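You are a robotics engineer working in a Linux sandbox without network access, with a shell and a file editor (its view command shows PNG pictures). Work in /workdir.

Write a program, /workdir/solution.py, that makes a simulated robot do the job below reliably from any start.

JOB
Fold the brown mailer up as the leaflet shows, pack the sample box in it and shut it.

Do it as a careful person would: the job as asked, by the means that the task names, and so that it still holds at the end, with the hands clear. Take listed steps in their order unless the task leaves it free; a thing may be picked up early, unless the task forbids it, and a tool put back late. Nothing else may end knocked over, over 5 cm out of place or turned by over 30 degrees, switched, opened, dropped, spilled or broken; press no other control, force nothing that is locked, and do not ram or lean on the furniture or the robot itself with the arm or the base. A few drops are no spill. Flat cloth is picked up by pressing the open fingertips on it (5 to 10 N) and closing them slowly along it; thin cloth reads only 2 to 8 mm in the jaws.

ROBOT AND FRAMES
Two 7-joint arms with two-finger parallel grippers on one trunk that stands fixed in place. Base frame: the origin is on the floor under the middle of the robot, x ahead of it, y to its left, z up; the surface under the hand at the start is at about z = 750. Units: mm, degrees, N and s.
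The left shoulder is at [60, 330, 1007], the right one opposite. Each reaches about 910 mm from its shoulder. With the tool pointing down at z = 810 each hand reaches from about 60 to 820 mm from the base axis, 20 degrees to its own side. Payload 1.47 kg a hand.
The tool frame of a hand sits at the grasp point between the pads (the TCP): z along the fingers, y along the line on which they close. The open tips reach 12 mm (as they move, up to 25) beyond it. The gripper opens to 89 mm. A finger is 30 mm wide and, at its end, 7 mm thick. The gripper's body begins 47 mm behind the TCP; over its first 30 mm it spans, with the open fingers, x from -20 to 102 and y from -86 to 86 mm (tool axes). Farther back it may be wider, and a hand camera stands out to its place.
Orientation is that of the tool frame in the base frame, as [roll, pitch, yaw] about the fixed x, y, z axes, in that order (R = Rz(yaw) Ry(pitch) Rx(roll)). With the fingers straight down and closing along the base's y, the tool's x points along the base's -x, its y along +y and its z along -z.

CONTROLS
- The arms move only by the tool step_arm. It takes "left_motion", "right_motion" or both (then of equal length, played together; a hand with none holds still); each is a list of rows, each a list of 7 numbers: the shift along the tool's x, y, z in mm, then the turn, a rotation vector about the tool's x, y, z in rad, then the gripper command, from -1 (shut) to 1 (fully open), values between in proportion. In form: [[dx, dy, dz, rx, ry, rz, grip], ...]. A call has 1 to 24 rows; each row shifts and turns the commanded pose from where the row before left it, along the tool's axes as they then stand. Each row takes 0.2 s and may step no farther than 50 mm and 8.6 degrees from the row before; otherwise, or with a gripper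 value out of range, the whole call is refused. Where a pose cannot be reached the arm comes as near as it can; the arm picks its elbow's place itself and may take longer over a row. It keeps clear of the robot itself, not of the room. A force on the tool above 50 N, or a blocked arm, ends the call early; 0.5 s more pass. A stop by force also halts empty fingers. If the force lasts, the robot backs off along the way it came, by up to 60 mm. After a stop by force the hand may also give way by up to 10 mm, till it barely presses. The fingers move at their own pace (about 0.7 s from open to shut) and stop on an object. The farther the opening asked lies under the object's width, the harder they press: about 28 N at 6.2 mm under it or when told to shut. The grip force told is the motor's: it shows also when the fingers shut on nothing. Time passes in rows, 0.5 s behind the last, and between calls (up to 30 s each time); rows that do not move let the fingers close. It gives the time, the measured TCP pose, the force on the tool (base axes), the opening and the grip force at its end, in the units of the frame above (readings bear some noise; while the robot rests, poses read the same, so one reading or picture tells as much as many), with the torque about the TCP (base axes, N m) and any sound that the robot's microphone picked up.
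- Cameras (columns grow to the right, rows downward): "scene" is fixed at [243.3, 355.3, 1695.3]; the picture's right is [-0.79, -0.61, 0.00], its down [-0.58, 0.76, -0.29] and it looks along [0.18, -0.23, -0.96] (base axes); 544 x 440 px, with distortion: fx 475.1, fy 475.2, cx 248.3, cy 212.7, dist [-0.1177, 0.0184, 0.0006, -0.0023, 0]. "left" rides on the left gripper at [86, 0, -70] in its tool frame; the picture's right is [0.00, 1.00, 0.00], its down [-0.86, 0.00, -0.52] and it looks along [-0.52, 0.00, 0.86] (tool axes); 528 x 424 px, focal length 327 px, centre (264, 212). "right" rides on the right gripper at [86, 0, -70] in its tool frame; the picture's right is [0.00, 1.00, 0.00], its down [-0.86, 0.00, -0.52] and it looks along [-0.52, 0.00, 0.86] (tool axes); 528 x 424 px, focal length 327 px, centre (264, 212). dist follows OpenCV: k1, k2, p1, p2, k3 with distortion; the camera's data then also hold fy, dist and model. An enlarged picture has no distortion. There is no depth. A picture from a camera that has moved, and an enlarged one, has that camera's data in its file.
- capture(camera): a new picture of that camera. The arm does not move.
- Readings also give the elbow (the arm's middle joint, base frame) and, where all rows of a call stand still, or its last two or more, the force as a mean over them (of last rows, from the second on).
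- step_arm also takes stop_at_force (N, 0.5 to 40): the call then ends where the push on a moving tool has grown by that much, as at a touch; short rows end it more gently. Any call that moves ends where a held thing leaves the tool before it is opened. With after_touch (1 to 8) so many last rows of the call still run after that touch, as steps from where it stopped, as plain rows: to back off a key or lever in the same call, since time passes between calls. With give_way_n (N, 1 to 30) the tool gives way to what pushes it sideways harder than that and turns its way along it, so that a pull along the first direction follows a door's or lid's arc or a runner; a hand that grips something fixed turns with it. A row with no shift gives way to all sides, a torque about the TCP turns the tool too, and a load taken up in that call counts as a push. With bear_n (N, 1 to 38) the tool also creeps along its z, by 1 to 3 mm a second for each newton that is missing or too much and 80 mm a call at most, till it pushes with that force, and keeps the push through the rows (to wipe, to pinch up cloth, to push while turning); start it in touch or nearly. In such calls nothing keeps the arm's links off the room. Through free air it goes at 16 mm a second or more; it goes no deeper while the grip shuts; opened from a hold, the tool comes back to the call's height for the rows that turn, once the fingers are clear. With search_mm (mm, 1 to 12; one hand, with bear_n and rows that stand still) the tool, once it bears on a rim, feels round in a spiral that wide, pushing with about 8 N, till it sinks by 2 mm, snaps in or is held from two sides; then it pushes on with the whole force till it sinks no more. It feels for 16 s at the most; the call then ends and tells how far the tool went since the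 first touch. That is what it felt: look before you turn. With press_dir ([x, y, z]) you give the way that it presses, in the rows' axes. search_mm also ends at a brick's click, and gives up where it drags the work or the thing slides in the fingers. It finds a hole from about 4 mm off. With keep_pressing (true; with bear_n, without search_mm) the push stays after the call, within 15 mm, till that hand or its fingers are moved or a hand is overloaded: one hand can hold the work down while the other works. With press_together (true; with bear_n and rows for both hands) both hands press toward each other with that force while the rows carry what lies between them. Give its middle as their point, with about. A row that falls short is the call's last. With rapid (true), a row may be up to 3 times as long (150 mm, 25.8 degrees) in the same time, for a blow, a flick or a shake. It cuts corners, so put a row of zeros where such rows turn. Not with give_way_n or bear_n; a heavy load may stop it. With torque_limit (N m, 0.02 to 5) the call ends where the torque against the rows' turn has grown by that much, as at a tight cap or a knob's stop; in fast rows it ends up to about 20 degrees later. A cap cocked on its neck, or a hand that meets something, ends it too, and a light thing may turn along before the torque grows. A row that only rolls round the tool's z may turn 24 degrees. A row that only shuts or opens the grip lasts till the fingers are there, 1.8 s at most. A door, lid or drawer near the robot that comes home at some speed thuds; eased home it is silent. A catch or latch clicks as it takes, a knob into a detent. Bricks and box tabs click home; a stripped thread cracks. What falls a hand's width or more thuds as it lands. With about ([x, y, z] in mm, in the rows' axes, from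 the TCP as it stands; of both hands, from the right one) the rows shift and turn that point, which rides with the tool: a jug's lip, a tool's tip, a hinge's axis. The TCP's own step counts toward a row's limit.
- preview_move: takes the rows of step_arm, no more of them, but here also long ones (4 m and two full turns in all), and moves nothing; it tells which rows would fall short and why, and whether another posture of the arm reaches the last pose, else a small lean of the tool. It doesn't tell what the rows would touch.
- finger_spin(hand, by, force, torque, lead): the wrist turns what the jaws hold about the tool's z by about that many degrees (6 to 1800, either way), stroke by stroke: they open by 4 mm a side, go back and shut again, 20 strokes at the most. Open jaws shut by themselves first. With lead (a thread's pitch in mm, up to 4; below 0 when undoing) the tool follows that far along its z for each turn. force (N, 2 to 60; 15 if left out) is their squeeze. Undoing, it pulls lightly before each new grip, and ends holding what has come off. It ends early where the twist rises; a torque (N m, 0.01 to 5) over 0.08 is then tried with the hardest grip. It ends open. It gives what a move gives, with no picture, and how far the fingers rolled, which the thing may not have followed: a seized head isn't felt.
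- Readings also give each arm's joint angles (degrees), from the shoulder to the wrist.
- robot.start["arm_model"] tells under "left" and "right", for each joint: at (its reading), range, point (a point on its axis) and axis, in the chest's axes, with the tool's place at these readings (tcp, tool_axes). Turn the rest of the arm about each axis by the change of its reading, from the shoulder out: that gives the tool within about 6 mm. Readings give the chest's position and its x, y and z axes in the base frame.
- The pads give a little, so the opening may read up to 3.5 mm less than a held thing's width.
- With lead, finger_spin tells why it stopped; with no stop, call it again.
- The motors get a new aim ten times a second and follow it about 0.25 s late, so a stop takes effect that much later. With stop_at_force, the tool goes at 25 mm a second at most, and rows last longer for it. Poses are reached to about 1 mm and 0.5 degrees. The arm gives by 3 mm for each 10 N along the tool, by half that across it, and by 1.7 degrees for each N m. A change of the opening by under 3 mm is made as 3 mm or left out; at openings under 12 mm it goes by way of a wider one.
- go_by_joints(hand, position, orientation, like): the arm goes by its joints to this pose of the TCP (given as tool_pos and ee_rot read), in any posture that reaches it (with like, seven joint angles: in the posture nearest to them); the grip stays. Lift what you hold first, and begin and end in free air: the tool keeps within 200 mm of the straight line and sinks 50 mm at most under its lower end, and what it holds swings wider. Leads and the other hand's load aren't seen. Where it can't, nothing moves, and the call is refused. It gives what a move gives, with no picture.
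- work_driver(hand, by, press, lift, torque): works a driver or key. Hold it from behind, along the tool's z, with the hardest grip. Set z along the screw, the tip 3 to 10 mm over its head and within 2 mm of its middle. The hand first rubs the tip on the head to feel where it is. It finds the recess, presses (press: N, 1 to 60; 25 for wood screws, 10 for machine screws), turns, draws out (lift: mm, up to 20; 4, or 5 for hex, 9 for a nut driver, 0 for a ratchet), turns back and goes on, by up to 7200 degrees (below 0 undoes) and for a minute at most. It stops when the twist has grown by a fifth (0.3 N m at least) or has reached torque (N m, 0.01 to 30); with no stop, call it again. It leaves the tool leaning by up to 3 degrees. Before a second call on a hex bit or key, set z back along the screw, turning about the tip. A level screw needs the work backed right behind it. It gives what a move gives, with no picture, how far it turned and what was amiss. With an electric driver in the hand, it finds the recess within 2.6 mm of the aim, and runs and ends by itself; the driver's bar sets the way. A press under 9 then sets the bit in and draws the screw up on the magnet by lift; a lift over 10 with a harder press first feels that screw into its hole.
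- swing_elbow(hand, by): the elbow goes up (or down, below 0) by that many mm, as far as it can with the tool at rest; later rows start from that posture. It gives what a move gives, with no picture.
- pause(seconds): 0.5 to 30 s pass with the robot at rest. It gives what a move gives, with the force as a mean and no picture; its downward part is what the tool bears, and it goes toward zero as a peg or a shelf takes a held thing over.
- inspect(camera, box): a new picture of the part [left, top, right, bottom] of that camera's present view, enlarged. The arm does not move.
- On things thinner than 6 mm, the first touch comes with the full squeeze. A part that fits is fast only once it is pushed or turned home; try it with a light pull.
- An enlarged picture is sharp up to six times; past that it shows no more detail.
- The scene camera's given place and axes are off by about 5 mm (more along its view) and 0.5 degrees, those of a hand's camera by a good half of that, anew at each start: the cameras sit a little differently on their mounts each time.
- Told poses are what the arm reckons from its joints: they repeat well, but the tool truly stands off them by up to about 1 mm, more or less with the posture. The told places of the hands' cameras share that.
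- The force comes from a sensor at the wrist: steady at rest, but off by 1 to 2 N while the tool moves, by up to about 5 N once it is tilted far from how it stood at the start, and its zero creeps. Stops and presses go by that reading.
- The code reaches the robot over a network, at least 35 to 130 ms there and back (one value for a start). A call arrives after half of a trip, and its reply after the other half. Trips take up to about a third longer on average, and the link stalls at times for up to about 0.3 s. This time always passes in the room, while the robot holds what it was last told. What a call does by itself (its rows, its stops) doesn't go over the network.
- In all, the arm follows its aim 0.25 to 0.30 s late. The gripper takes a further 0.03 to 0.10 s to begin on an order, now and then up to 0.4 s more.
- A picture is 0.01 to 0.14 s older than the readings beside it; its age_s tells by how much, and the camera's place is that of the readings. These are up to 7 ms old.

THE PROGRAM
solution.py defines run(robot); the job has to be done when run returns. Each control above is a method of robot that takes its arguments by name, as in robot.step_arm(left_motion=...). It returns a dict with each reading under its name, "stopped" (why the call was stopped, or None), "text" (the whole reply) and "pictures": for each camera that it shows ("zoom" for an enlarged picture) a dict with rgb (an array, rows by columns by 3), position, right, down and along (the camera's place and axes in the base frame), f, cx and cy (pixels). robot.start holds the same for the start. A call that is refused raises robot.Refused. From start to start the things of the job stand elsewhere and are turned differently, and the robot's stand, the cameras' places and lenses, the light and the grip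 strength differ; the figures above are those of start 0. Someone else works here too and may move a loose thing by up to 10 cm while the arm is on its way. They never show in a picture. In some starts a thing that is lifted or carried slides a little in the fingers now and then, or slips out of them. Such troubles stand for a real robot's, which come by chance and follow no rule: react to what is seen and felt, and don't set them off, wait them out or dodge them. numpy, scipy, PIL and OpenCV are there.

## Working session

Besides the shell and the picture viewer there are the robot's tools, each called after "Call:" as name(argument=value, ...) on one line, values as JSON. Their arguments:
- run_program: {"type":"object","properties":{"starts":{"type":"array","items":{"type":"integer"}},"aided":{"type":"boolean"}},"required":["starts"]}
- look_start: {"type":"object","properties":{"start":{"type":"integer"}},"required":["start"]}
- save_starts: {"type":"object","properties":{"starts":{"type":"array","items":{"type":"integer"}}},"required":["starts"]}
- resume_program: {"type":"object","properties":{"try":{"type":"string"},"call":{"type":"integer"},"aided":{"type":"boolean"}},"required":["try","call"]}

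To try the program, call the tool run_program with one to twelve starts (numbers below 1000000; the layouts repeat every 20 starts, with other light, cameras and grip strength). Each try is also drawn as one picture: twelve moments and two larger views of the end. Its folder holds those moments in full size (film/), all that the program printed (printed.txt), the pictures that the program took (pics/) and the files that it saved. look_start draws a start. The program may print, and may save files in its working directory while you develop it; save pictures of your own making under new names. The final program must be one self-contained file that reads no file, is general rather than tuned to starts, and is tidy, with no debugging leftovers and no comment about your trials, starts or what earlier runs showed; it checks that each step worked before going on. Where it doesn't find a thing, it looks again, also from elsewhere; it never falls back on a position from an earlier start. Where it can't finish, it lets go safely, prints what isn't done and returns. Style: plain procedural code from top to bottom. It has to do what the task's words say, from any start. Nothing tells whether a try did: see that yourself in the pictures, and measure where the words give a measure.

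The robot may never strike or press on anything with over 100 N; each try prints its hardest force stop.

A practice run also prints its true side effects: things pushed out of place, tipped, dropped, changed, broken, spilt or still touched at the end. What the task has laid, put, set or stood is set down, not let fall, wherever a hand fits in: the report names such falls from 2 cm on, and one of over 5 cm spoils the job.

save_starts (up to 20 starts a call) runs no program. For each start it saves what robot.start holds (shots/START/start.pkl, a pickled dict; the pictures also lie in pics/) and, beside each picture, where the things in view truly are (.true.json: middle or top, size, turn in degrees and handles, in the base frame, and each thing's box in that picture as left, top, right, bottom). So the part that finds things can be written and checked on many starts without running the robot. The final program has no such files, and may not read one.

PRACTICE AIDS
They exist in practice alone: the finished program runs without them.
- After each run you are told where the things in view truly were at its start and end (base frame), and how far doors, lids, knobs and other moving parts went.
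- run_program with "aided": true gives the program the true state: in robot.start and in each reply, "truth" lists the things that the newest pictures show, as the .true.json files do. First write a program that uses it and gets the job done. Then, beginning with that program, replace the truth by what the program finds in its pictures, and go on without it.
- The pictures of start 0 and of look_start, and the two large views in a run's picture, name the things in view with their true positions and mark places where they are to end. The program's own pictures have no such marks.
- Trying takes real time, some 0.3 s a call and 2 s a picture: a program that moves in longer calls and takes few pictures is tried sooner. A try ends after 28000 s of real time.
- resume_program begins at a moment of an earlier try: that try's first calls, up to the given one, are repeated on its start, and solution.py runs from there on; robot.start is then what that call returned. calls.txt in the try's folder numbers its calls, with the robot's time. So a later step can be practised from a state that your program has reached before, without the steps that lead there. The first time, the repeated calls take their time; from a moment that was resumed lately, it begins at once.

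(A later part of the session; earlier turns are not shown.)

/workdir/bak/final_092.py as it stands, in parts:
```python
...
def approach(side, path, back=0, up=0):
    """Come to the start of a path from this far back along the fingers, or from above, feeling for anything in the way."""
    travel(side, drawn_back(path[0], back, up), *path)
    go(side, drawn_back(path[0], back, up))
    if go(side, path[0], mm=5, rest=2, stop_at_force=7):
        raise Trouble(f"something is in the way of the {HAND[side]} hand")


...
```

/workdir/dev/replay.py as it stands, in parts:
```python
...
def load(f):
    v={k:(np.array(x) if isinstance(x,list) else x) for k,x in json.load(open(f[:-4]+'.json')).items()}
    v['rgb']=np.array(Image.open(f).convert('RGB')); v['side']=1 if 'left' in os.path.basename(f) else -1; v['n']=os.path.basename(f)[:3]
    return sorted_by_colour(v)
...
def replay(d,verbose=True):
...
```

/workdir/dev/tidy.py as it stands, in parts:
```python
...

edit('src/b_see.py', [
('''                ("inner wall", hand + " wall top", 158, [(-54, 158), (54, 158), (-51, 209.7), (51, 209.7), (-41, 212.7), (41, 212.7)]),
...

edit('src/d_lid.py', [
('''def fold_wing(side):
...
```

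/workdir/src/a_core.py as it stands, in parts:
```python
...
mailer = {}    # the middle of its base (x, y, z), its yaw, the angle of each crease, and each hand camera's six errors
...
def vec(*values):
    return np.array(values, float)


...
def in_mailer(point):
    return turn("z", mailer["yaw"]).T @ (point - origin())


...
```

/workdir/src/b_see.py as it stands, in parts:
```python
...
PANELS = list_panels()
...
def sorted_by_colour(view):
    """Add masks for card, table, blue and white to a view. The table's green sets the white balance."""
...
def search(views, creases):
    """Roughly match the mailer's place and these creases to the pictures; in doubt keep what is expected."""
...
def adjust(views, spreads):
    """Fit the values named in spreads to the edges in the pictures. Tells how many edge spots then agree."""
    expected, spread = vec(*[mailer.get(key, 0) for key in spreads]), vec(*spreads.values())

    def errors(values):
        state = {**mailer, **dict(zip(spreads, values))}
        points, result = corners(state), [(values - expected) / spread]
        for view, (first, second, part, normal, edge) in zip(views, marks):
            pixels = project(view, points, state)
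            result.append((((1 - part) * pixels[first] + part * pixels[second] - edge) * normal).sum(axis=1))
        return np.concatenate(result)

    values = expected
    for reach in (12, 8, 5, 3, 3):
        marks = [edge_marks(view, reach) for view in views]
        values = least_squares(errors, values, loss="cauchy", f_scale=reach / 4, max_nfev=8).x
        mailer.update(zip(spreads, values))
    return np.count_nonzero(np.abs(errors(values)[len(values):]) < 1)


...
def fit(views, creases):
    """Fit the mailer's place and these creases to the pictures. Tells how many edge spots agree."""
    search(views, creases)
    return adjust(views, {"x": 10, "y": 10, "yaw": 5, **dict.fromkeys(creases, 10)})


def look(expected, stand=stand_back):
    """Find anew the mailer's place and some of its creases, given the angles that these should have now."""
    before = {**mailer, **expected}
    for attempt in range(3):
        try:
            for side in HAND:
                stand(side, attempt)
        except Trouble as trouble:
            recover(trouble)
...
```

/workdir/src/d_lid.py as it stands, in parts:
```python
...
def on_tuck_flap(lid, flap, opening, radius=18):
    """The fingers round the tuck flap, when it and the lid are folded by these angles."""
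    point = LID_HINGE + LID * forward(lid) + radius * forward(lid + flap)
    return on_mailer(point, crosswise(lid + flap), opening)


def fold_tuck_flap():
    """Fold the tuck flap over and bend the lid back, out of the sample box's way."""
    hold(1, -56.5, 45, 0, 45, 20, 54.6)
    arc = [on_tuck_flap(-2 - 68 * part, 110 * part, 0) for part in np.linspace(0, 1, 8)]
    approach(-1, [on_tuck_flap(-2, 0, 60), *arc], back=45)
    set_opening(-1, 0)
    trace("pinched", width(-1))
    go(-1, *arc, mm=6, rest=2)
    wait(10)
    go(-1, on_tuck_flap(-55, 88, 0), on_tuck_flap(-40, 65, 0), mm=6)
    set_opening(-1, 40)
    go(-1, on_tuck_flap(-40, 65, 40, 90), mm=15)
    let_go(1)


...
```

View /workdir/dev/replay.png

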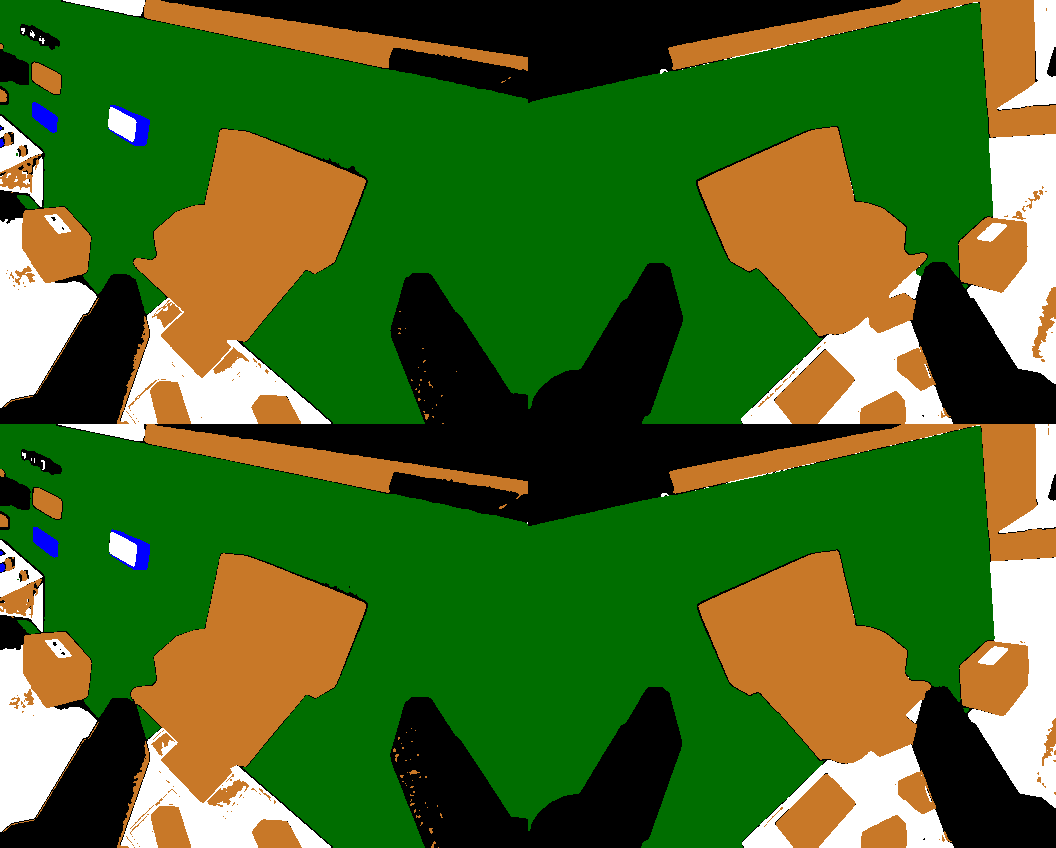

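```bash
cd /workdir && cp -r src bak/src_092_again && python - <<'EOF'
p='src/b_see.py'; s=open(p).read()
old='''        values = least_squares(errors, values, loss="cauchy", f_scale=reach / 4, max_nfev=8).x
'''
new='''        values = least_squares(errors, values, loss="cauchy", f_scale=reach / 4, max_nfev=8,
                               bounds=(expected - 5 * spread, expected + 5 * spread)).x
'''
assert old in s; s=s.replace(old,new)
old='''    """Fit the mailer's place and these creases to the pictures. Tells how many edge spots agree."""
    search(views, creases)
    return adjust(views, {"x": 10, "y": 10, "yaw": 5, **dict.fromkeys(creases, 10)})
'''
new='''    """Fit the mailer's place and these creases to the pictures. Tells how many edge spots agree.

    Brown things behind the mailer can mislead the search, so a fit from the expected state competes with it.
    """
    spreads, expected = {"x": 10, "y": 10, "yaw": 5, **dict.fromkeys(creases, 10)}, dict(mailer)
    direct = adjust(views, spreads), dict(mailer)
    mailer.update(expected)
    search(views, creases)
    searched = adjust(views, spreads), dict(mailer)
    count, state = direct if direct[0] > searched[0] + 10 else searched
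    mailer.update(state)
    return count
'''
assert old in s; s=s.replace(old,new)
open(p,'w').write(s)
EOF
cat > dev/t2.py <<'EOF'
import sys
exec(open('/workdir/dev/off.py').read())
CHECK={'crease the back wall':lambda: mailer["base"] > 30,'crease the front wall':lambda: mailer["front wall"] > 12,'tip the blank onto its base':lambda: mailer["base"] < 6,
'fold the front wall up':lambda: mailer["front wall"] > 75,'fold the back wall up':lambda: mailer["back wall"] > 86,'fold the tuck flap over':lambda: mailer["tuck flap"] > 45 and mailer["lid"] < -20}
for h in ('left','right'):
    CHECK[f'fold the {h} ears in']=lambda h=h: min(mailer[h+' back ear'],mailer[h+' front ear'])>60
    CHECK[f'raise the {h} side']=lambda h=h: mailer[h+' outer wall']>35
    CHECK[f'lock the {h} side']=lambda h=h: mailer[h+' outer wall']>80
    CHECK[f'fold the {h} wing in']=lambda h=h: mailer[h+' wing']>84
for f in sys.argv[1:]:
    LL=pickle.load(open(f,'rb')); out=[]; prev=None; worst=0
    for l in LL:
        V=[sorted_by_colour(v) for v in l['views']]
        mailer.clear(); mailer.update(l['before']); n=fit(V,l['expected'])
        worst=max(worst,*[abs(mailer[k]-l['after'][k]) for k in ('x','y','yaw')])
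        d={k:(round(l['after'][k]),round(mailer[k])) for k in l['expected'] if abs(mailer[k]-l['after'][k])>(0.5 if k=='back wall' else 3)}
        if d: out.append((l['what'],d))
        if l['what'] in CHECK and not CHECK[l['what']](): out.append(('REJECTED',l['what']))
        if prev and l['what'] in CHECK and prev[0]!=l['what']:
            mailer.clear(); mailer.update(l['before']); fit(prev[1],l['expected'])
            if CHECK[l['what']](): out.append(('FALSE PASS',l['what'],{k:round(mailer[k]) for k in l['expected']}))
        prev=l['what'],V
    print(f[-16:-4],'%.2f'%worst,out,flush=True)
EOF
time (ls dev/rp/*.pkl | OMP_NUM_THREADS=1 xargs -P 2 -n 16 python dev/t2.py)
```

```text
086_start100 0.10 [('crease the front wall', {'front wall': (41, 27)})]
091_start116 0.07 [('crease the front wall', {'front wall': (41, 25)})]
091_start117 0.04 [('crease the front wall', {'front wall': (32, 28)})]
086_start101 0.07 [('crease the front wall', {'front wall': (40, 27)})]
091_start118 0.03 []
086_start102 0.08 [('crease the front wall', {'front wall': (40, 25)})]
086_start103 0.00 []
091_start119 0.03 [('crease the front wall', {'front wall': (39, 27)})]
086_start104 0.09 [('crease the front wall', {'front wall': (40, 25)})]
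092_start120 0.07 [('crease the front wall', {'front wall': (42, 27)})]
086_start105 0.00 []
092_start122 0.00 []
086_start106 0.09 [('crease the front wall', {'front wall': (41, 26)})]
092_start125 0.02 [('fold the tuck flap over', {'tuck flap': (12, 63)})]
086_start107 0.01 []
092_start126 0.01 []
086_start108 0.05 [('crease the front wall', {'front wall': (42, 26)})]
092_start128 0.04 [('crease the front wall', {'front wall': (41, 27)})]
086_start109 0.00 []
092_start131 0.00 []
091_start110 0.07 [('crease the front wall', {'front wall': (40, 26)})]
092_start132 0.04 [('crease the front wall', {'front wall': (41, 28)})]
091_start111 0.06 [('crease the front wall', {'front wall': (40, 25)})]
092_start133 0.04 [('crease the front wall', {'front wall': (42, 28)})]
091_start112 0.13 [('crease the front wall', {'front wall': (40, 27)})]
092_start134 0.05 [('crease the front wall', {'front wall': (42, 26)})]
091_start113 0.10 [('crease the front wall', {'front wall': (41, 27)})]
092_start136 0.08 [('crease the front wall', {'front wall': (41, 26)})]
091_start114 0.09 [('crease the front wall', {'front wall': (43, 28)})]
092_start137 0.11 [('crease the front wall', {'front wall': (40, 26)})]
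091_start115 0.00 []
092_start138 0.04 []
real	3m7.327s
user	6m8.135s
sys	0m0.619s
```

```bash
cd /workdir && ls runs/*/look*.pkl | wc -l; ls -d runs/* | tail -60 | tr '\n' ' '; cat > dev/t3.py <<'EOF'
import sys
exec(open('/workdir/dev/off.py').read())
new_fit=fit
def old_fit(views,creases):
    search(views, creases)
    return adjust(views, {"x": 10, "y": 10, "yaw": 5, **dict.fromkeys(creases, 10)})
N=0
for f in sys.argv[1:]:
    L=pickle.load(open(f,'rb')); T=L['truth']
    if L['expected'] is None or 'brown mailer' not in T or len(L['views'])!=2: continue
    keys=[k for k in L['expected'] if k in L['fresh'] and k in T and 'now' in T[k]]
    if not keys: continue
    V=[sorted_by_colour(v) for v in L['views']]; R=[]
    for fn in (old_fit,new_fit):
        mailer.clear(); mailer.update(dict.fromkeys(PANELS,0.0)); mailer.update(L['mailer']); mailer.update(L['expected']); n=fn(V,L['expected'])
        R.append((n,dict(mailer),np.linalg.norm(in_mailer(vec(*T['brown mailer']['centre']))[:2])))
    N+=1
    d={k:(round(R[0][1][k]),round(R[1][1][k]),round(T[k]['now'])) for k in keys if abs(R[0][1][k]-R[1][1][k])>2}
    if d or abs(R[0][2]-R[1][2])>.5: print(f[5:],R[0][0],R[1][0],'%.1f %.1f'%(R[0][2],R[1][2]),d,flush=True)
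print('looks',N)
EOF
time (ls runs/0[6-9]*/look*.pkl | OMP_NUM_THREADS=1 timeout 560 xargs -P 2 -n 700 python dev/t3.py 2>&1 | tail -70)
```

```text
1179
runs/079_start81 runs/079_start82 runs/079_start83 runs/079_start84 runs/079_start85 runs/079_start86 runs/079_start87 runs/080_start87 runs/081_start87 runs/082_start87 runs/083_start87 runs/084_start88 runs/084_start89 runs/084_start90 runs/084_start91 runs/084_start93 runs/084_start94 runs/084_start95 runs/084_start96 runs/084_start97 runs/084_start98 runs/085_start98 runs/086_start100 runs/086_start101 runs/086_start102 runs/086_start103 runs/086_start104 runs/086_start105 runs/086_start106 runs/086_start107 runs/086_start108 runs/086_start109 runs/087_start100 runs/087_start105 runs/087_start108 runs/088_start105 runs/089_start105 runs/090_start98 runs/091_start110 runs/091_start111 runs/091_start112 runs/091_start113 runs/091_start114 runs/091_start115 runs/091_start116 runs/091_start117 runs/091_start118 runs/091_start119 runs/092_start120 runs/092_start122 runs/092_start125 runs/092_start126 runs/092_start128 runs/092_start131 runs/092_start132 runs/092_start133 runs/092_start134 runs/092_start136 runs/092_start137 runs/092_start138 079_start86/look06.pkl 400 433 15.3 15.4 {'front wall': (41, 25, 34)}
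079_start87/look05.pkl 399 435 16.0 16.0 {'front wall': (40, 26, 35)}
061_start26/look07.pkl 135 148 7.7 3.9 {}
084_start88/look05.pkl 385 421 15.7 15.7 {'front wall': (43, 26, 35)}
084_start89/look05.pkl 441 454 15.5 15.5 {'front wall': (31, 27, 36)}
084_start90/look05.pkl 421 454 15.4 15.5 {'front wall': (40, 25, 36)}
084_start91/look05.pkl 422 453 16.3 16.3 {'front wall': (40, 26, 35)}
069_start41/look09.pkl 419 445 14.8 14.8 {'front wall': (39, 25, 36)}
084_start94/look06.pkl 408 434 15.2 15.3 {'front wall': (40, 27, 36)}
069_start44/look05.pkl 422 445 15.2 15.2 {'front wall': (40, 27, 36)}
084_start95/look06.pkl 409 443 16.0 16.0 {'front wall': (41, 26, 35)}
084_start96/look06.pkl 407 447 14.5 14.5 {'front wall': (42, 27, 37)}
084_start97/look06.pkl 395 422 15.4 15.4 {'front wall': (41, 26, 37)}
084_start98/look06.pkl 358 386 15.5 15.6 {'front wall': (41, 26, 37)}
069_start56/look06.pkl 418 448 16.4 16.4 {'front wall': (42, 27, 36)}
087_start100/look05.pkl 405 432 15.7 15.7 {'front wall': (41, 26, 36)}
069_start59/look06.pkl 410 441 15.5 15.6 {'front wall': (41, 26, 37)}
069_start72/look07.pkl 432 443 15.5 15.5 {'front wall': (32, 28, 36)}
070_start62/look05.pkl 270 284 14.9 14.9 {'front wall': (42, 26, 37)}
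087_start108/look05.pkl 404 438 15.7 15.7 {'front wall': (42, 26, 36)}
070_start66/look06.pkl 422 447 15.4 15.4 {'front wall': (39, 26, 35)}
looks 230
070_start72/look05.pkl 413 443 16.3 16.3 {'front wall': (43, 28, 37)}
074_start63/look05.pkl 409 438 16.5 16.6 {'front wall': (41, 26, 35)}
074_start65/look06.pkl 375 400 14.1 14.1 {'front wall': (42, 28, 37)}
074_start73/look06.pkl 276 298 15.0 15.0 {'front wall': (41, 25, 36)}
074_start75/look06.pkl 412 441 15.2 15.2 {'front wall': (42, 27, 36)}
079_start81/look05.pkl 406 434 16.3 16.4 {'front wall': (41, 28, 36)}
079_start81/look12.pkl 455 472 1.0 1.0 {'left wall top': (90, 93, 89), 'left inner wall': (90, 93, 90)}
079_start82/look05.pkl 387 421 14.5 14.6 {'front wall': (40, 26, 36)}
079_start83/look05.pkl 334 366 14.0 14.0 {'front wall': (42, 26, 37)}
079_start84/look06.pkl 411 445 16.4 16.4 {'front wall': (41, 26, 37)}
079_start85/look06.pkl 368 401 15.9 15.9 {'front wall': (42, 25, 36)}
looks 452
real	5m8.033s
user	7m39.120s
sys	0m4.120s
```

```bash
cd /workdir && python - <<'EOF'
p='src/d_lid.py'; s=open(p).read()
old='''    arc = [on_tuck_flap(-2 - 68 * part, 110 * part, 0) for part in np.linspace(0, 1, 8)]
    approach(-1, [on_tuck_flap(-2, 0, 60), *arc], back=45)
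'''
new='''    angles = np.linspace((mailer["lid"], mailer["tuck flap"]), (-70, 110), 8)
    arc = [on_tuck_flap(lid, flap, 0) for lid, flap in angles]
    approach(-1, [on_tuck_flap(*angles[0], 60), *arc], back=45)
'''
assert old in s; open(p,'w').write(s.replace(old,new))
EOF
dev/at 087_start105; grep look runs/087_start105/log.txt | tail -6
printf "restore('087_start105')\nfor _ in range(2):\n    fold_tuck_flap(); look({'lid': -36, 'tuck flap': 62})\npack(); shut()\n" | dev/mk
```

```text
/workdir/runs/087_start105 01:42 02:77 03:110 05:171 06:194 07:208 08:246 09:278 10:315 11:351 12:382 13:425 14:476 15:516 16:555 17:583 18:611 19:640 20:672 21:715
1191s look16 466 d0.6,-1.6,-0.6,-0.2 F=90 B=89 lO=89/90 lW=98/93 lI=89/87 lFE=96/90 lBE=96/90 rO=89/90 rW=90/91 rI=90/88 rFE=96/90 rBE=92
1270s look17 476 d0.5,-2.0,-0.6,-0.0 F=90 B=89 lO=89/90 lW=98/93 lI=89/87 lFE=96/90 lBE=96 lG=98/96 rO=89/90 rW=90/91 rI=90/88 rFE=96/90 rBE=92/90
1350s look18 476 d0.2,-1.9,-0.6,-0.0 F=90 B=89 lO=89/90 lW=98/92 lI=89/87 lFE=96/90 lBE=96 lG=98/96 rO=89/90 rW=90/91 rI=90/88 rFE=96/90 rBE=92/90 rG=98/97
1414s look19 480 d0.0,-1.1,-0.6,-0.1 F=90 B=89 Lid=-37 T=63/63 lO=89/90 lW=98/92 lI=89/87 lFE=96/90 lBE=96/90 lG=98/96 rO=89/90 rW=90/91 rI=90/88 rFE=96/90 rBE=92/90 rG=98/97
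1464s look20 485 d-0.1,-1.1,-0.6,-0.1 F=90 B=89 Lid=-37 T=63/63 lO=89/90 lW=98/92 lI=89/87 lFE=96/90 lBE=96/90 lG=98/96 rO=89/90 rW=90/91 rI=90/88 rFE=96/90 rBE=92/90 rG=98/97
1567s look21 323 d-1.1,3.0,-0.6,-0.4 F=90 B=89 Lid=85/91 T=88 lO=89/90 lW=98/93 lI=89/87 lFE=96/90 lBE=96/90 lG=98/96 rO=89/90 rW=90/91 rI=90/88 rFE=96/90 rBE=92/90 rG=98/96
```

Call:
resume_program(try="087_start105", call=611, aided=true)

```text
start 105: the program ran to its end; ended at 1643 s after 135 calls; force stops 1, the hardest at 50 N; side effects: none; picture: runs/093_start105/film.png
truly, at the start (base frame, mm): brown mailer middle [377.0, 111.0, 751.0], turned -19.0 degrees; sample box middle [356.0, -122.0, 763.0], turned -164.0 degrees; brown mailer inside top [378.0, 114.0, 753.0], turned -19.0 degrees; brown mailer lid middle [430.0, 266.0, 751.0], turned to -0.0 degrees (shut 90.0, open 0.0); brown mailer left lid wing middle [330.0, 302.0, 751.0], turned to 0.0 degrees (shut 90.0, open 0.0); brown mailer back wall middle [404.0, 189.0, 751.0], turned to -0.0 degrees (shut 90.0, open 0.0); brown mailer left back ear middle [290.0, 226.0, 751.0], turned to 0.0 degrees (shut 90.0, open 0.0); brown mailer tuck flap middle [455.0, 340.0, 751.0], turned to -0.0 degrees (shut 90.0, open 0.0); brown mailer right lid wing middle [531.0, 234.0, 751.0], turned to 0.0 degrees (shut 90.0, open 0.0); brown mailer right front ear middle [464.0, -5.0, 751.0], turned to -0.0 degrees (shut 90.0, open 0.0); brown mailer left outer wall middle [259.0, 151.0, 751.0], turned to -0.0 degrees (shut 90.0, open 0.0); brown mailer front wall middle [350.0, 32.0, 751.0], turned to 0.0 degrees (shut 90.0, open 0.0); brown mailer right back ear middle [517.0, 150.0, 751.0], turned to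 0.0 degrees (shut 90.0, open 0.0); brown mailer left wall top middle [230.0, 160.0, 751.0], turned to -0.0 degrees (shut 90.0, open 0.0); brown mailer left inner wall middle [203.0, 170.0, 751.0], turned to -0.0 degrees (shut 90.0, open 0.0); brown mailer right outer wall middle [495.0, 71.0, 751.0], turned to -0.0 degrees (shut 90.0, open 0.0)
truly, at the end (base frame, mm): brown mailer left wall top middle [376.0, 98.0, 804.0], turned to 92.5 degrees (shut 90.0, open 0.0); brown mailer right wall top middle [377.0, -93.0, 804.0], turned to 91.0 degrees (shut 90.0, open 0.0); brown mailer left lid wing middle [376.0, 88.0, 783.0], turned to 95.7 degrees (shut 90.0, open 0.0); brown mailer left outer wall middle [376.0, 101.0, 778.0], turned to 89.5 degrees (shut 90.0, open 0.0); brown mailer right outer wall middle [377.0, -96.0, 778.0], turned to 89.5 degrees (shut 90.0, open 0.0); brown mailer right lid wing middle [377.0, -82.0, 783.0], turned to 96.5 degrees (shut 90.0, open 0.0); brown mailer left inner wall middle [376.0, 94.0, 778.0], turned to 86.7 degrees (shut 90.0, open 0.0); brown mailer right inner wall middle [377.0, -89.0, 778.0], turned to 88.3 degrees (shut 90.0, open 0.0); brown mailer lid middle [377.0, 3.0, 802.0], turned to 91.3 degrees (shut 90.0, open 0.0); brown mailer front wall middle [320.0, 2.0, 778.0], turned to 89.3 degrees (shut 90.0, open 0.0); brown mailer tuck flap middle [323.0, 2.0, 777.0], turned to 88.2 degrees (shut 90.0, open 0.0); brown mailer back wall middle [433.0, 3.0, 778.0], turned to 91.1 degrees (shut 90.0, open 0.0)
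truly, parts that move: brown mailer lid turns from 90 (shut) to 0 (open) degrees: -0 at the start, -65.5 to 91.3 on the way, 91.3 at the end; brown mailer left lid wing turns from 90 (shut) to 0 (open) degrees: 0 at the start, 0 to 160.7 on the way, 95.7 at the end; brown mailer back wall turns from 90 (shut) to 0 (open) degrees: -0 at the start, -0 to 91.5 on the way, 91.1 at the end; brown mailer left back ear turns from 90 (shut) to 0 (open) degrees: 0 at the start, 0 to 0 on the way, 0 at the end; brown mailer tuck flap turns from 90 (shut) to 0 (open) degrees: -0 at the start, -0 to 113.6 on the way, 88.2 at the end; brown mailer right lid wing turns from 90 (shut) to 0 (open) degrees: 0 at the start, 0 to 161.6 on the way, 96.5 at the end; brown mailer right front ear turns from 90 (shut) to 0 (open) degrees: -0 at the start, -0 to 98 on the way, 89.5 at the end; brown mailer left outer wall turns from 90 (shut) to 0 (open) degrees: -0 at the start, -0 to 90.5 on the way, 89.5 at the end
```

```bash
cd /workdir && cat runs/093_start105/log.txt | cut -c1-200; echo; grep -n '!' runs/087_start105/log.txt | cut -c1-200
```

```text
restored 1349.7 1349.7
1374s pinched 3.1 d0,-2,0,-0|F=90 B=89 Lid=-2 lO=90 lW=92 lI=87 lG=96 rO=90 rW=91 rI=88 rFE=90 rG=97|L0.3,0.5,17.6
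1412s look01 479 d-0.0,-1.8,-0.6,-0.1 F=90/90 B=89/89 Lid=-38/-37 T=63/62 lO=89/90 lW=98/92 lI=89/87 lFE=96 lBE=96 lG=98/96 rO=89/90 rW=90/91 rI=90/88 rFE=96 rBE=92 rG=98/97
1438s pinched 2.8 d-0,-2,0,-0|F=90 B=89 Lid=-37 T=62 lO=90 lW=92 lI=87 lG=96 rO=90 rW=91 rI=88 rG=97|L0.8,-1.1,17.1
1473s look02 488 d0.8,-1.1,-0.6,0.8 F=90/90 B=89/90 Lid=-39/-38 T=64/63 lO=89/90 lW=98/92 lI=89/87 lFE=96 lBE=96 lG=98/96 rO=89/90 rW=90/91 rI=90/88 rFE=96 rBE=92 rG=98/97
1473s STEP put the sample box in d1,-1,-1,1|F=90 B=90 Lid=-38 T=63 lO=90 lW=92 lI=87 lG=96 rO=90 rW=91 rI=88 rG=97|
1473s wall 0 d1,-1,-1,1|F=90 B=90 Lid=-38 T=63 lO=90 lW=92 lI=87 lG=96 rO=90 rW=91 rI=88 rG=97|
1479s samples [(232.0, array([ 400., -412.]), 90.0)] d1,-1,-1,1|F=90 B=90 Lid=-38 T=63 lO=90 lW=92 lI=87 lG=96 rO=90 rW=91 rI=88 rG=97|
1485s samples [(220.0, array([ 398., -410.]), 90.0)] d1,-1,-1,1|F=90 B=90 Lid=-38 T=63 lO=90 lW=92 lG=96 rO=90 rW=91 rI=88 rG=97|
1504s carried 50.8 d1,-1,-1,1|F=90 B=90 Lid=-38 T=63 lO=90 lW=92 lG=96 rO=90 rW=91 rI=88 rG=97|
1510s set down [373.9   4.1 764.3] d1,-1,-1,1|F=90 B=90 Lid=-38 T=63 lO=90 lW=92 lG=96 rO=90 rW=91 rI=88 rG=97|
1522s look03 483 d0.6,-1.1,-0.6,0.7 F=90/90 B=89/90 Lid=-39/-38 T=64/63 lO=89/90 lW=98/92 lI=89/87 lFE=96 lBE=96 lG=98/96 rO=89/90 rW=90/91 rI=90/88 rFE=96 rBE=92 rG=98/97
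1522s samples [(224.0, array([378.,   4.]), 90.0), (216.0, array([378.,   8.]), 90.0)] d1,-1,-1,1|F=90 B=90 Lid=-38 T=63 lO=90 lW=92 lI=87 lG=96 rO=90 rW=91 rI=88 rG=97|
1522s wall 0 d1,-1,-1,1|F=90 B=90 Lid=-38 T=63 lO=90 lW=92 lI=87 lG=96 rO=90 rW=91 rI=88 rG=97|
1522s STEP shut the lid d1,-1,-1,1|F=90 B=90 Lid=-38 T=63 lO=90 lW=92 lI=87 lG=96 rO=90 rW=91 rI=88 rG=97|
1537s held d1,-1,-1,1|F=90 B=90 Lid=-38 T=63 lO=90 lW=92 lI=87 lG=96 rO=90 rW=91 rI=88 rG=97|L-1.0,0.6,14.1
1576s close 52.4 d1,-2,-1,-0|F=89 B=91 Lid=77 T=100 lO=90 lW=92 lI=87 lG=96 rO=90 rW=91 rI=88 rG=96|L-0.6,0.4,13.8 R0.6,0.9,2.3
1581s down d1,-2,-1,-0|F=89 B=91 Lid=91 T=88 lO=90 lW=92 lI=87 lG=96 rO=90 rW=91 rI=88 rG=96|R-0.8,-0.5,4.2
1605s off d1,-1,-1,-0|F=89 B=91 Lid=91 T=88 lO=90 lW=92 lI=87 lG=96 rO=90 rW=91 rI=88 rG=96|
1627s look04 307 d-1.6,3.9,-0.6,-0.6 F=90/89 B=89/91 Lid=85/91 T=88/88 lO=89/90 lW=98/92 lI=89/87 lFE=96 lBE=96 lG=98/96 rO=89/90 rW=90/91 rI=90/88 rFE=96 rBE=92 rG=98/96

35:  ! stopped in row 4 (right hand): the held thing left the tool; the commanded pose is now the measured one
56:  ! stopped in row 9 (left hand): the held thing left the tool; the commanded pose is now the measured one
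62:  ! stopped in row 2 (right hand): the held thing left the tool; the commanded pose is now the measured one
63:  ! stopped in row 2 (right hand): the held thing left the tool; the commanded pose is now the measured one
65:  ! stopped in row 13 (right hand): the held thing left the tool; the commanded pose is now the measured one
72:  ! stopped in row 13 (left hand): the held thing left the tool; the commanded pose is now the measured one
84:  ! stopped in row 13 (left hand): the force on the tool passed its limit at 50 N (the readings are from after the stop); the commanded pose is now the measured one
```

```bash
cd /workdir && cat > dev/t4.py <<'EOF'
__name__='x'
exec(open('/workdir/dev/replay.py').read())
out=[]
for f in sorted(glob.glob('dev/rp/*.pkl')):
    l=pickle.load(open(f,'rb'))[-1]; F=sorted(glob.glob(l['run']+'/pics/*.png'))[-2:]
    mailer.clear(); mailer.update(l['after']); e={"lid": 90, "tuck flap": 90}; mailer.update(e); n=fit([load(p) for p in F],e)
    out.append((n,round(mailer['lid']),round(mailer['tuck flap'])))
print(out)
EOF
python dev/t4.py; dev/final; diff bak/final_092.py solution.py; python -m pyflakes solution.py 2>/dev/null; awk 'length>126' solution.py | wc -l
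```

```text
[(np.int64(386), 86, 87), (np.int64(443), 94, 90), (np.int64(315), 86, 88), (np.int64(385), 87, 90), (np.int64(295), 85, 86), (np.int64(284), 85, 87), (np.int64(378), 102, 90), (np.int64(342), 86, 88), (np.int64(435), 86, 86), (np.int64(277), 86, 87), (np.int64(343), 86, 88), (np.int64(364), 91, 90), (np.int64(331), 86, 88), (np.int64(429), 86, 88), (np.int64(376), 86, 87), (np.int64(371), 86, 90), (np.int64(337), 85, 86), (np.int64(309), 85, 88), (np.int64(311), 85, 89), (np.int64(408), 92, 90), (np.int64(332), 85, 87), (np.int64(322), 86, 88), (np.int64(369), 91, 90), (np.int64(426), 87, 88), (np.int64(330), 86, 90), (np.int64(321), 86, 87), (np.int64(322), 86, 87), (np.int64(340), 86, 89), (np.int64(388), 97, 90), (np.int64(397), 86, 88), (np.int64(430), 87, 89), (np.int64(363), 86, 87)]
1357 solution.py
511c511,512
<         values = least_squares(errors, values, loss="cauchy", f_scale=reach / 4, max_nfev=8).x
---
>         values = least_squares(errors, values, loss="cauchy", f_scale=reach / 4, max_nfev=8,
>                                bounds=(expected - 5 * spread, expected + 5 * spread)).x
617c618,624
<     """Fit the mailer's place and these creases to the pictures. Tells how many edge spots agree."""
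---
>     """Fit the mailer's place and these creases to the pictures. Tells how many edge spots agree.
> 
>     Brown things behind the mailer can mislead the search, so a fit from the expected state competes with it.
>     """
>     spreads, expected = {"x": 10, "y": 10, "yaw": 5, **dict.fromkeys(creases, 10)}, dict(mailer)
>     direct = adjust(views, spreads), dict(mailer)
>     mailer.update(expected)
619c626,629
<     return adjust(views, {"x": 10, "y": 10, "yaw": 5, **dict.fromkeys(creases, 10)})
---
>     searched = adjust(views, spreads), dict(mailer)
>     count, state = direct if direct[0] > searched[0] + 10 else searched
>     mailer.update(state)
>     return count
1151,1152c1161,1163
<     arc = [on_tuck_flap(-2 - 68 * part, 110 * part, 0) for part in np.linspace(0, 1, 8)]
<     approach(-1, [on_tuck_flap(-2, 0, 60), *arc], back=45)
---
>     angles = np.linspace((mailer["lid"], mailer["tuck flap"]), (-70, 110), 8)
>     arc = [on_tuck_flap(lid, flap, 0) for lid, flap in angles]
>     approach(-1, [on_tuck_flap(*angles[0], 60), *arc], back=45)
0
```

Call:
run_program(starts=[140,141,142,143,144,145,146,147,148,149])

```text
start 140: the program ran to its end; ended at 1483 s after 675 calls; force stops 0; side effects: none; picture: runs/094_start140/film.png
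truly, at the start (base frame, mm): brown mailer middle [398.0, 281.0, 751.0], turned -93.0 degrees; sample box middle [438.0, -57.0, 763.0], turned -109.0 degrees; brown mailer inside top [402.0, 281.0, 753.0], turned -93.0 degrees; brown mailer left inner wall middle [408.0, 465.0, 751.0], turned to 0.0 degrees (shut 90.0, open 0.0); brown mailer left wall top middle [407.0, 436.0, 751.0], turned to 0.0 degrees (shut 90.0, open 0.0); brown mailer left outer wall middle [405.0, 406.0, 751.0], turned to -0.0 degrees (shut 90.0, open 0.0); brown mailer left back ear middle [486.0, 396.0, 751.0], turned to 0.0 degrees (shut 90.0, open 0.0); brown mailer left front ear middle [323.0, 405.0, 751.0], turned to -0.0 degrees (shut 90.0, open 0.0); brown mailer left lid wing middle [570.0, 378.0, 751.0], turned to 0.0 degrees (shut 90.0, open 0.0); brown mailer right inner wall middle [389.0, 97.0, 751.0], turned to 0.0 degrees (shut 90.0, open 0.0); brown mailer right wall top middle [390.0, 126.0, 751.0], turned to 0.0 degrees (shut 90.0, open 0.0); brown mailer right back ear middle [474.0, 157.0, 751.0], turned to 0.0 degrees (shut 90.0, open 0.0); brown mailer back wall middle [481.0, 277.0, 751.0], turned to -0.0 degrees (shut 90.0, open 0.0); brown mailer right outer wall middle [392.0, 156.0, 751.0], turned to -0.0 degrees (shut 90.0, open 0.0); brown mailer right lid wing middle [558.0, 166.0, 751.0], turned to 0.0 degrees (shut 90.0, open 0.0); brown mailer front wall middle [316.0, 286.0, 751.0], turned to 0.0 degrees (shut 90.0, open 0.0)
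truly, at the end (base frame, mm): brown mailer left wall top middle [396.0, 94.0, 805.0], turned to 88.8 degrees (shut 90.0, open 0.0); brown mailer right wall top middle [394.0, -96.0, 805.0], turned to 89.4 degrees (shut 90.0, open 0.0); brown mailer left lid wing middle [396.0, 84.0, 783.0], turned to 96.9 degrees (shut 90.0, open 0.0); brown mailer left outer wall middle [396.0, 98.0, 778.0], turned to 89.5 degrees (shut 90.0, open 0.0); brown mailer right outer wall middle [394.0, -100.0, 778.0], turned to 89.5 degrees (shut 90.0, open 0.0); brown mailer left inner wall middle [396.0, 90.0, 779.0], turned to 90.5 degrees (shut 90.0, open 0.0); brown mailer right lid wing middle [394.0, -86.0, 783.0], turned to 96.9 degrees (shut 90.0, open 0.0); brown mailer right inner wall middle [394.0, -92.0, 779.0], turned to 89.9 degrees (shut 90.0, open 0.0); brown mailer lid middle [396.0, -1.0, 802.0], turned to 91.2 degrees (shut 90.0, open 0.0); brown mailer front wall middle [338.0, 0.0, 778.0], turned to 89.3 degrees (shut 90.0, open 0.0); brown mailer tuck flap middle [341.0, 0.0, 777.0], turned to 88.3 degrees (shut 90.0, open 0.0); brown mailer back wall middle [451.0, -2.0, 778.0], turned to 91.2 degrees (shut 90.0, open 0.0)
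truly, parts that move: brown mailer left inner wall turns from 90 (shut) to 0 (open) degrees: 0 at the start, 0 to 110.1 on the way, 90.5 at the end; brown mailer left wall top turns from 90 (shut) to 0 (open) degrees: 0 at the start, -0.8 to 98.6 on the way, 88.8 at the end; brown mailer left outer wall turns from 90 (shut) to 0 (open) degrees: -0 at the start, -0 to 90.6 on the way, 89.5 at the end; brown mailer left back ear turns from 90 (shut) to 0 (open) degrees: 0 at the start, -61.9 to 163.1 on the way, 89.5 at the end; brown mailer left front ear turns from 90 (shut) to 0 (open) degrees: -0 at the start, -54.9 to 161.5 on the way, 89.5 at the end; brown mailer left lid wing turns from 90 (shut) to 0 (open) degrees: 0 at the start, 0 to 162.2 on the way, 96.9 at the end; brown mailer right inner wall turns from 90 (shut) to 0 (open) degrees: 0 at the start, -0.1 to 109.5 on the way, 89.9 at the end; brown mailer right wall top turns from 90 (shut) to 0 (open) degrees: 0 at the start, -0.7 to 98.8 on the way, 89.4 at the end
The mailer is folded, packed and shut.

start 141: the program ran to its end; ended at 1490 s after 667 calls; force stops 0; side effects: none; picture: runs/094_start141/film.png
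truly, at the start (base frame, mm): brown mailer middle [370.0, 182.0, 751.0], turned -87.0 degrees; sample box middle [372.0, -116.0, 763.0], turned 73.0 degrees; brown mailer inside top [374.0, 182.0, 753.0], turned -87.0 degrees; brown mailer left back ear middle [446.0, 306.0, 751.0], turned to 0.0 degrees (shut 90.0, open 0.0); brown mailer left outer wall middle [364.0, 307.0, 751.0], turned to -0.0 degrees (shut 90.0, open 0.0); brown mailer left wall top middle [362.0, 337.0, 751.0], turned to 0.0 degrees (shut 90.0, open 0.0); brown mailer left inner wall middle [361.0, 366.0, 751.0], turned to 0.0 degrees (shut 90.0, open 0.0); brown mailer left lid wing middle [530.0, 297.0, 751.0], turned to 0.0 degrees (shut 90.0, open 0.0); brown mailer back wall middle [453.0, 187.0, 751.0], turned to -0.0 degrees (shut 90.0, open 0.0); brown mailer left front ear middle [282.0, 298.0, 751.0], turned to -0.0 degrees (shut 90.0, open 0.0); brown mailer lid middle [534.0, 191.0, 751.0], turned to -0.0 degrees (shut 90.0, open 0.0); brown mailer front wall middle [288.0, 178.0, 751.0], turned to 0.0 degrees (shut 90.0, open 0.0); brown mailer tuck flap middle [612.0, 195.0, 751.0], turned to -0.0 degrees (shut 90.0, open 0.0); brown mailer right back ear middle [458.0, 67.0, 751.0], turned to 0.0 degrees (shut 90.0, open 0.0); brown mailer right inner wall middle [380.0, -2.0, 751.0], turned to 0.0 degrees (shut 90.0, open 0.0); brown mailer right wall top middle [378.0, 28.0, 751.0], turned to 0.0 degrees (shut 90.0, open 0.0)
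truly, at the end (base frame, mm): brown mailer left wall top middle [424.0, 94.0, 805.0], turned to 89.1 degrees (shut 90.0, open 0.0); brown mailer right wall top middle [424.0, -96.0, 805.0], turned to 89.2 degrees (shut 90.0, open 0.0); brown mailer left outer wall middle [424.0, 97.0, 778.0], turned to 89.5 degrees (shut 90.0, open 0.0); brown mailer left lid wing middle [424.0, 84.0, 783.0], turned to 96.3 degrees (shut 90.0, open 0.0); brown mailer right outer wall middle [424.0, -100.0, 778.0], turned to 89.5 degrees (shut 90.0, open 0.0); brown mailer right lid wing middle [424.0, -86.0, 783.0], turned to 96.5 degrees (shut 90.0, open 0.0); brown mailer left inner wall middle [424.0, 90.0, 779.0], turned to 90.1 degrees (shut 90.0, open 0.0); brown mailer right inner wall middle [424.0, -92.0, 779.0], turned to 90.0 degrees (shut 90.0, open 0.0); brown mailer lid middle [425.0, -1.0, 802.0], turned to 91.3 degrees (shut 90.0, open 0.0); brown mailer front wall middle [367.0, -1.0, 778.0], turned to 89.3 degrees (shut 90.0, open 0.0); brown mailer tuck flap middle [370.0, -1.0, 777.0], turned to 88.2 degrees (shut 90.0, open 0.0); brown mailer back wall middle [480.0, -1.0, 778.0], turned to 91.1 degrees (shut 90.0, open 0.0)
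truly, parts that move: brown mailer left back ear turns from 90 (shut) to 0 (open) degrees: 0 at the start, -63.4 to 160.6 on the way, 89.5 at the end; brown mailer left outer wall turns from 90 (shut) to 0 (open) degrees: -0 at the start, -0 to 90.7 on the way, 89.5 at the end; brown mailer left wall top turns from 90 (shut) to 0 (open) degrees: 0 at the start, -0.7 to 98.6 on the way, 89.1 at the end; brown mailer left inner wall turns from 90 (shut) to 0 (open) degrees: 0 at the start, 0 to 108.8 on the way, 90.1 at the end; brown mailer left lid wing turns from 90 (shut) to 0 (open) degrees: 0 at the start, 0 to 161.2 on the way, 96.3 at the end; brown mailer back wall turns from 90 (shut) to 0 (open) degrees: -0 at the start, -0 to 157.5 on the way, 91.1 at the end; brown mailer left front ear turns from 90 (shut) to 0 (open) degrees: -0 at the start, -60.1 to 163.7 on the way, 89.5 at the end; brown mailer lid turns from 90 (shut) to 0 (open) degrees: -0 at the start, -63.1 to 91.3 on the way, 91.3 at the end
The mailer is folded, packed and shut.

start 142: the program ran to its end; ended at 1495 s after 691 calls; force stops 0; side effects: none; picture: runs/094_start142/film.png
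truly, at the start (base frame, mm): brown mailer middle [349.0, 30.0, 751.0], turned -91.0 degrees; sample box middle [508.0, -224.0, 763.0], turned 160.0 degrees; brown mailer inside top [353.0, 30.0, 753.0], turned -91.0 degrees; brown mailer left back ear middle [432.0, 149.0, 751.0], turned to 0.0 degrees (shut 90.0, open 0.0); brown mailer left lid wing middle [516.0, 134.0, 751.0], turned to 0.0 degrees (shut 90.0, open 0.0); brown mailer back wall middle [432.0, 29.0, 751.0], turned to -0.0 degrees (shut 90.0, open 0.0); brown mailer lid middle [514.0, 28.0, 751.0], turned to -0.0 degrees (shut 90.0, open 0.0); brown mailer left outer wall middle [350.0, 155.0, 751.0], turned to -0.0 degrees (shut 90.0, open 0.0); brown mailer left wall top middle [351.0, 185.0, 751.0], turned to 0.0 degrees (shut 90.0, open 0.0); brown mailer left inner wall middle [351.0, 214.0, 751.0], turned to 0.0 degrees (shut 90.0, open 0.0); brown mailer right inner wall middle [347.0, -155.0, 751.0], turned to 0.0 degrees (shut 90.0, open 0.0); brown mailer tuck flap middle [591.0, 27.0, 751.0], turned to -0.0 degrees (shut 90.0, open 0.0); brown mailer right wall top middle [348.0, -125.0, 751.0], turned to 0.0 degrees (shut 90.0, open 0.0); brown mailer right back ear middle [430.0, -91.0, 751.0], turned to 0.0 degrees (shut 90.0, open 0.0); brown mailer left front ear middle [268.0, 150.0, 751.0], turned to -0.0 degrees (shut 90.0, open 0.0); brown mailer right lid wing middle [514.0, -78.0, 751.0], turned to 0.0 degrees (shut 90.0, open 0.0)
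truly, at the end (base frame, mm): brown mailer left wall top middle [391.0, 92.0, 805.0], turned to 88.9 degrees (shut 90.0, open 0.0); brown mailer right wall top middle [395.0, -98.0, 805.0], turned to 89.7 degrees (shut 90.0, open 0.0); brown mailer left outer wall middle [391.0, 95.0, 778.0], turned to 89.5 degrees (shut 90.0, open 0.0); brown mailer left lid wing middle [391.0, 82.0, 783.0], turned to 96.6 degrees (shut 90.0, open 0.0); brown mailer right outer wall middle [396.0, -102.0, 778.0], turned to 89.5 degrees (shut 90.0, open 0.0); brown mailer right lid wing middle [395.0, -88.0, 783.0], turned to 96.6 degrees (shut 90.0, open 0.0); brown mailer left inner wall middle [391.0, 88.0, 779.0], turned to 90.4 degrees (shut 90.0, open 0.0); brown mailer right inner wall middle [395.0, -95.0, 779.0], turned to 89.5 degrees (shut 90.0, open 0.0); brown mailer lid middle [394.0, -3.0, 802.0], turned to 91.2 degrees (shut 90.0, open 0.0); brown mailer front wall middle [337.0, -5.0, 778.0], turned to 89.3 degrees (shut 90.0, open 0.0); brown mailer tuck flap middle [340.0, -4.0, 777.0], turned to 88.3 degrees (shut 90.0, open 0.0); brown mailer back wall middle [449.0, -2.0, 778.0], turned to 91.2 degrees (shut 90.0, open 0.0)
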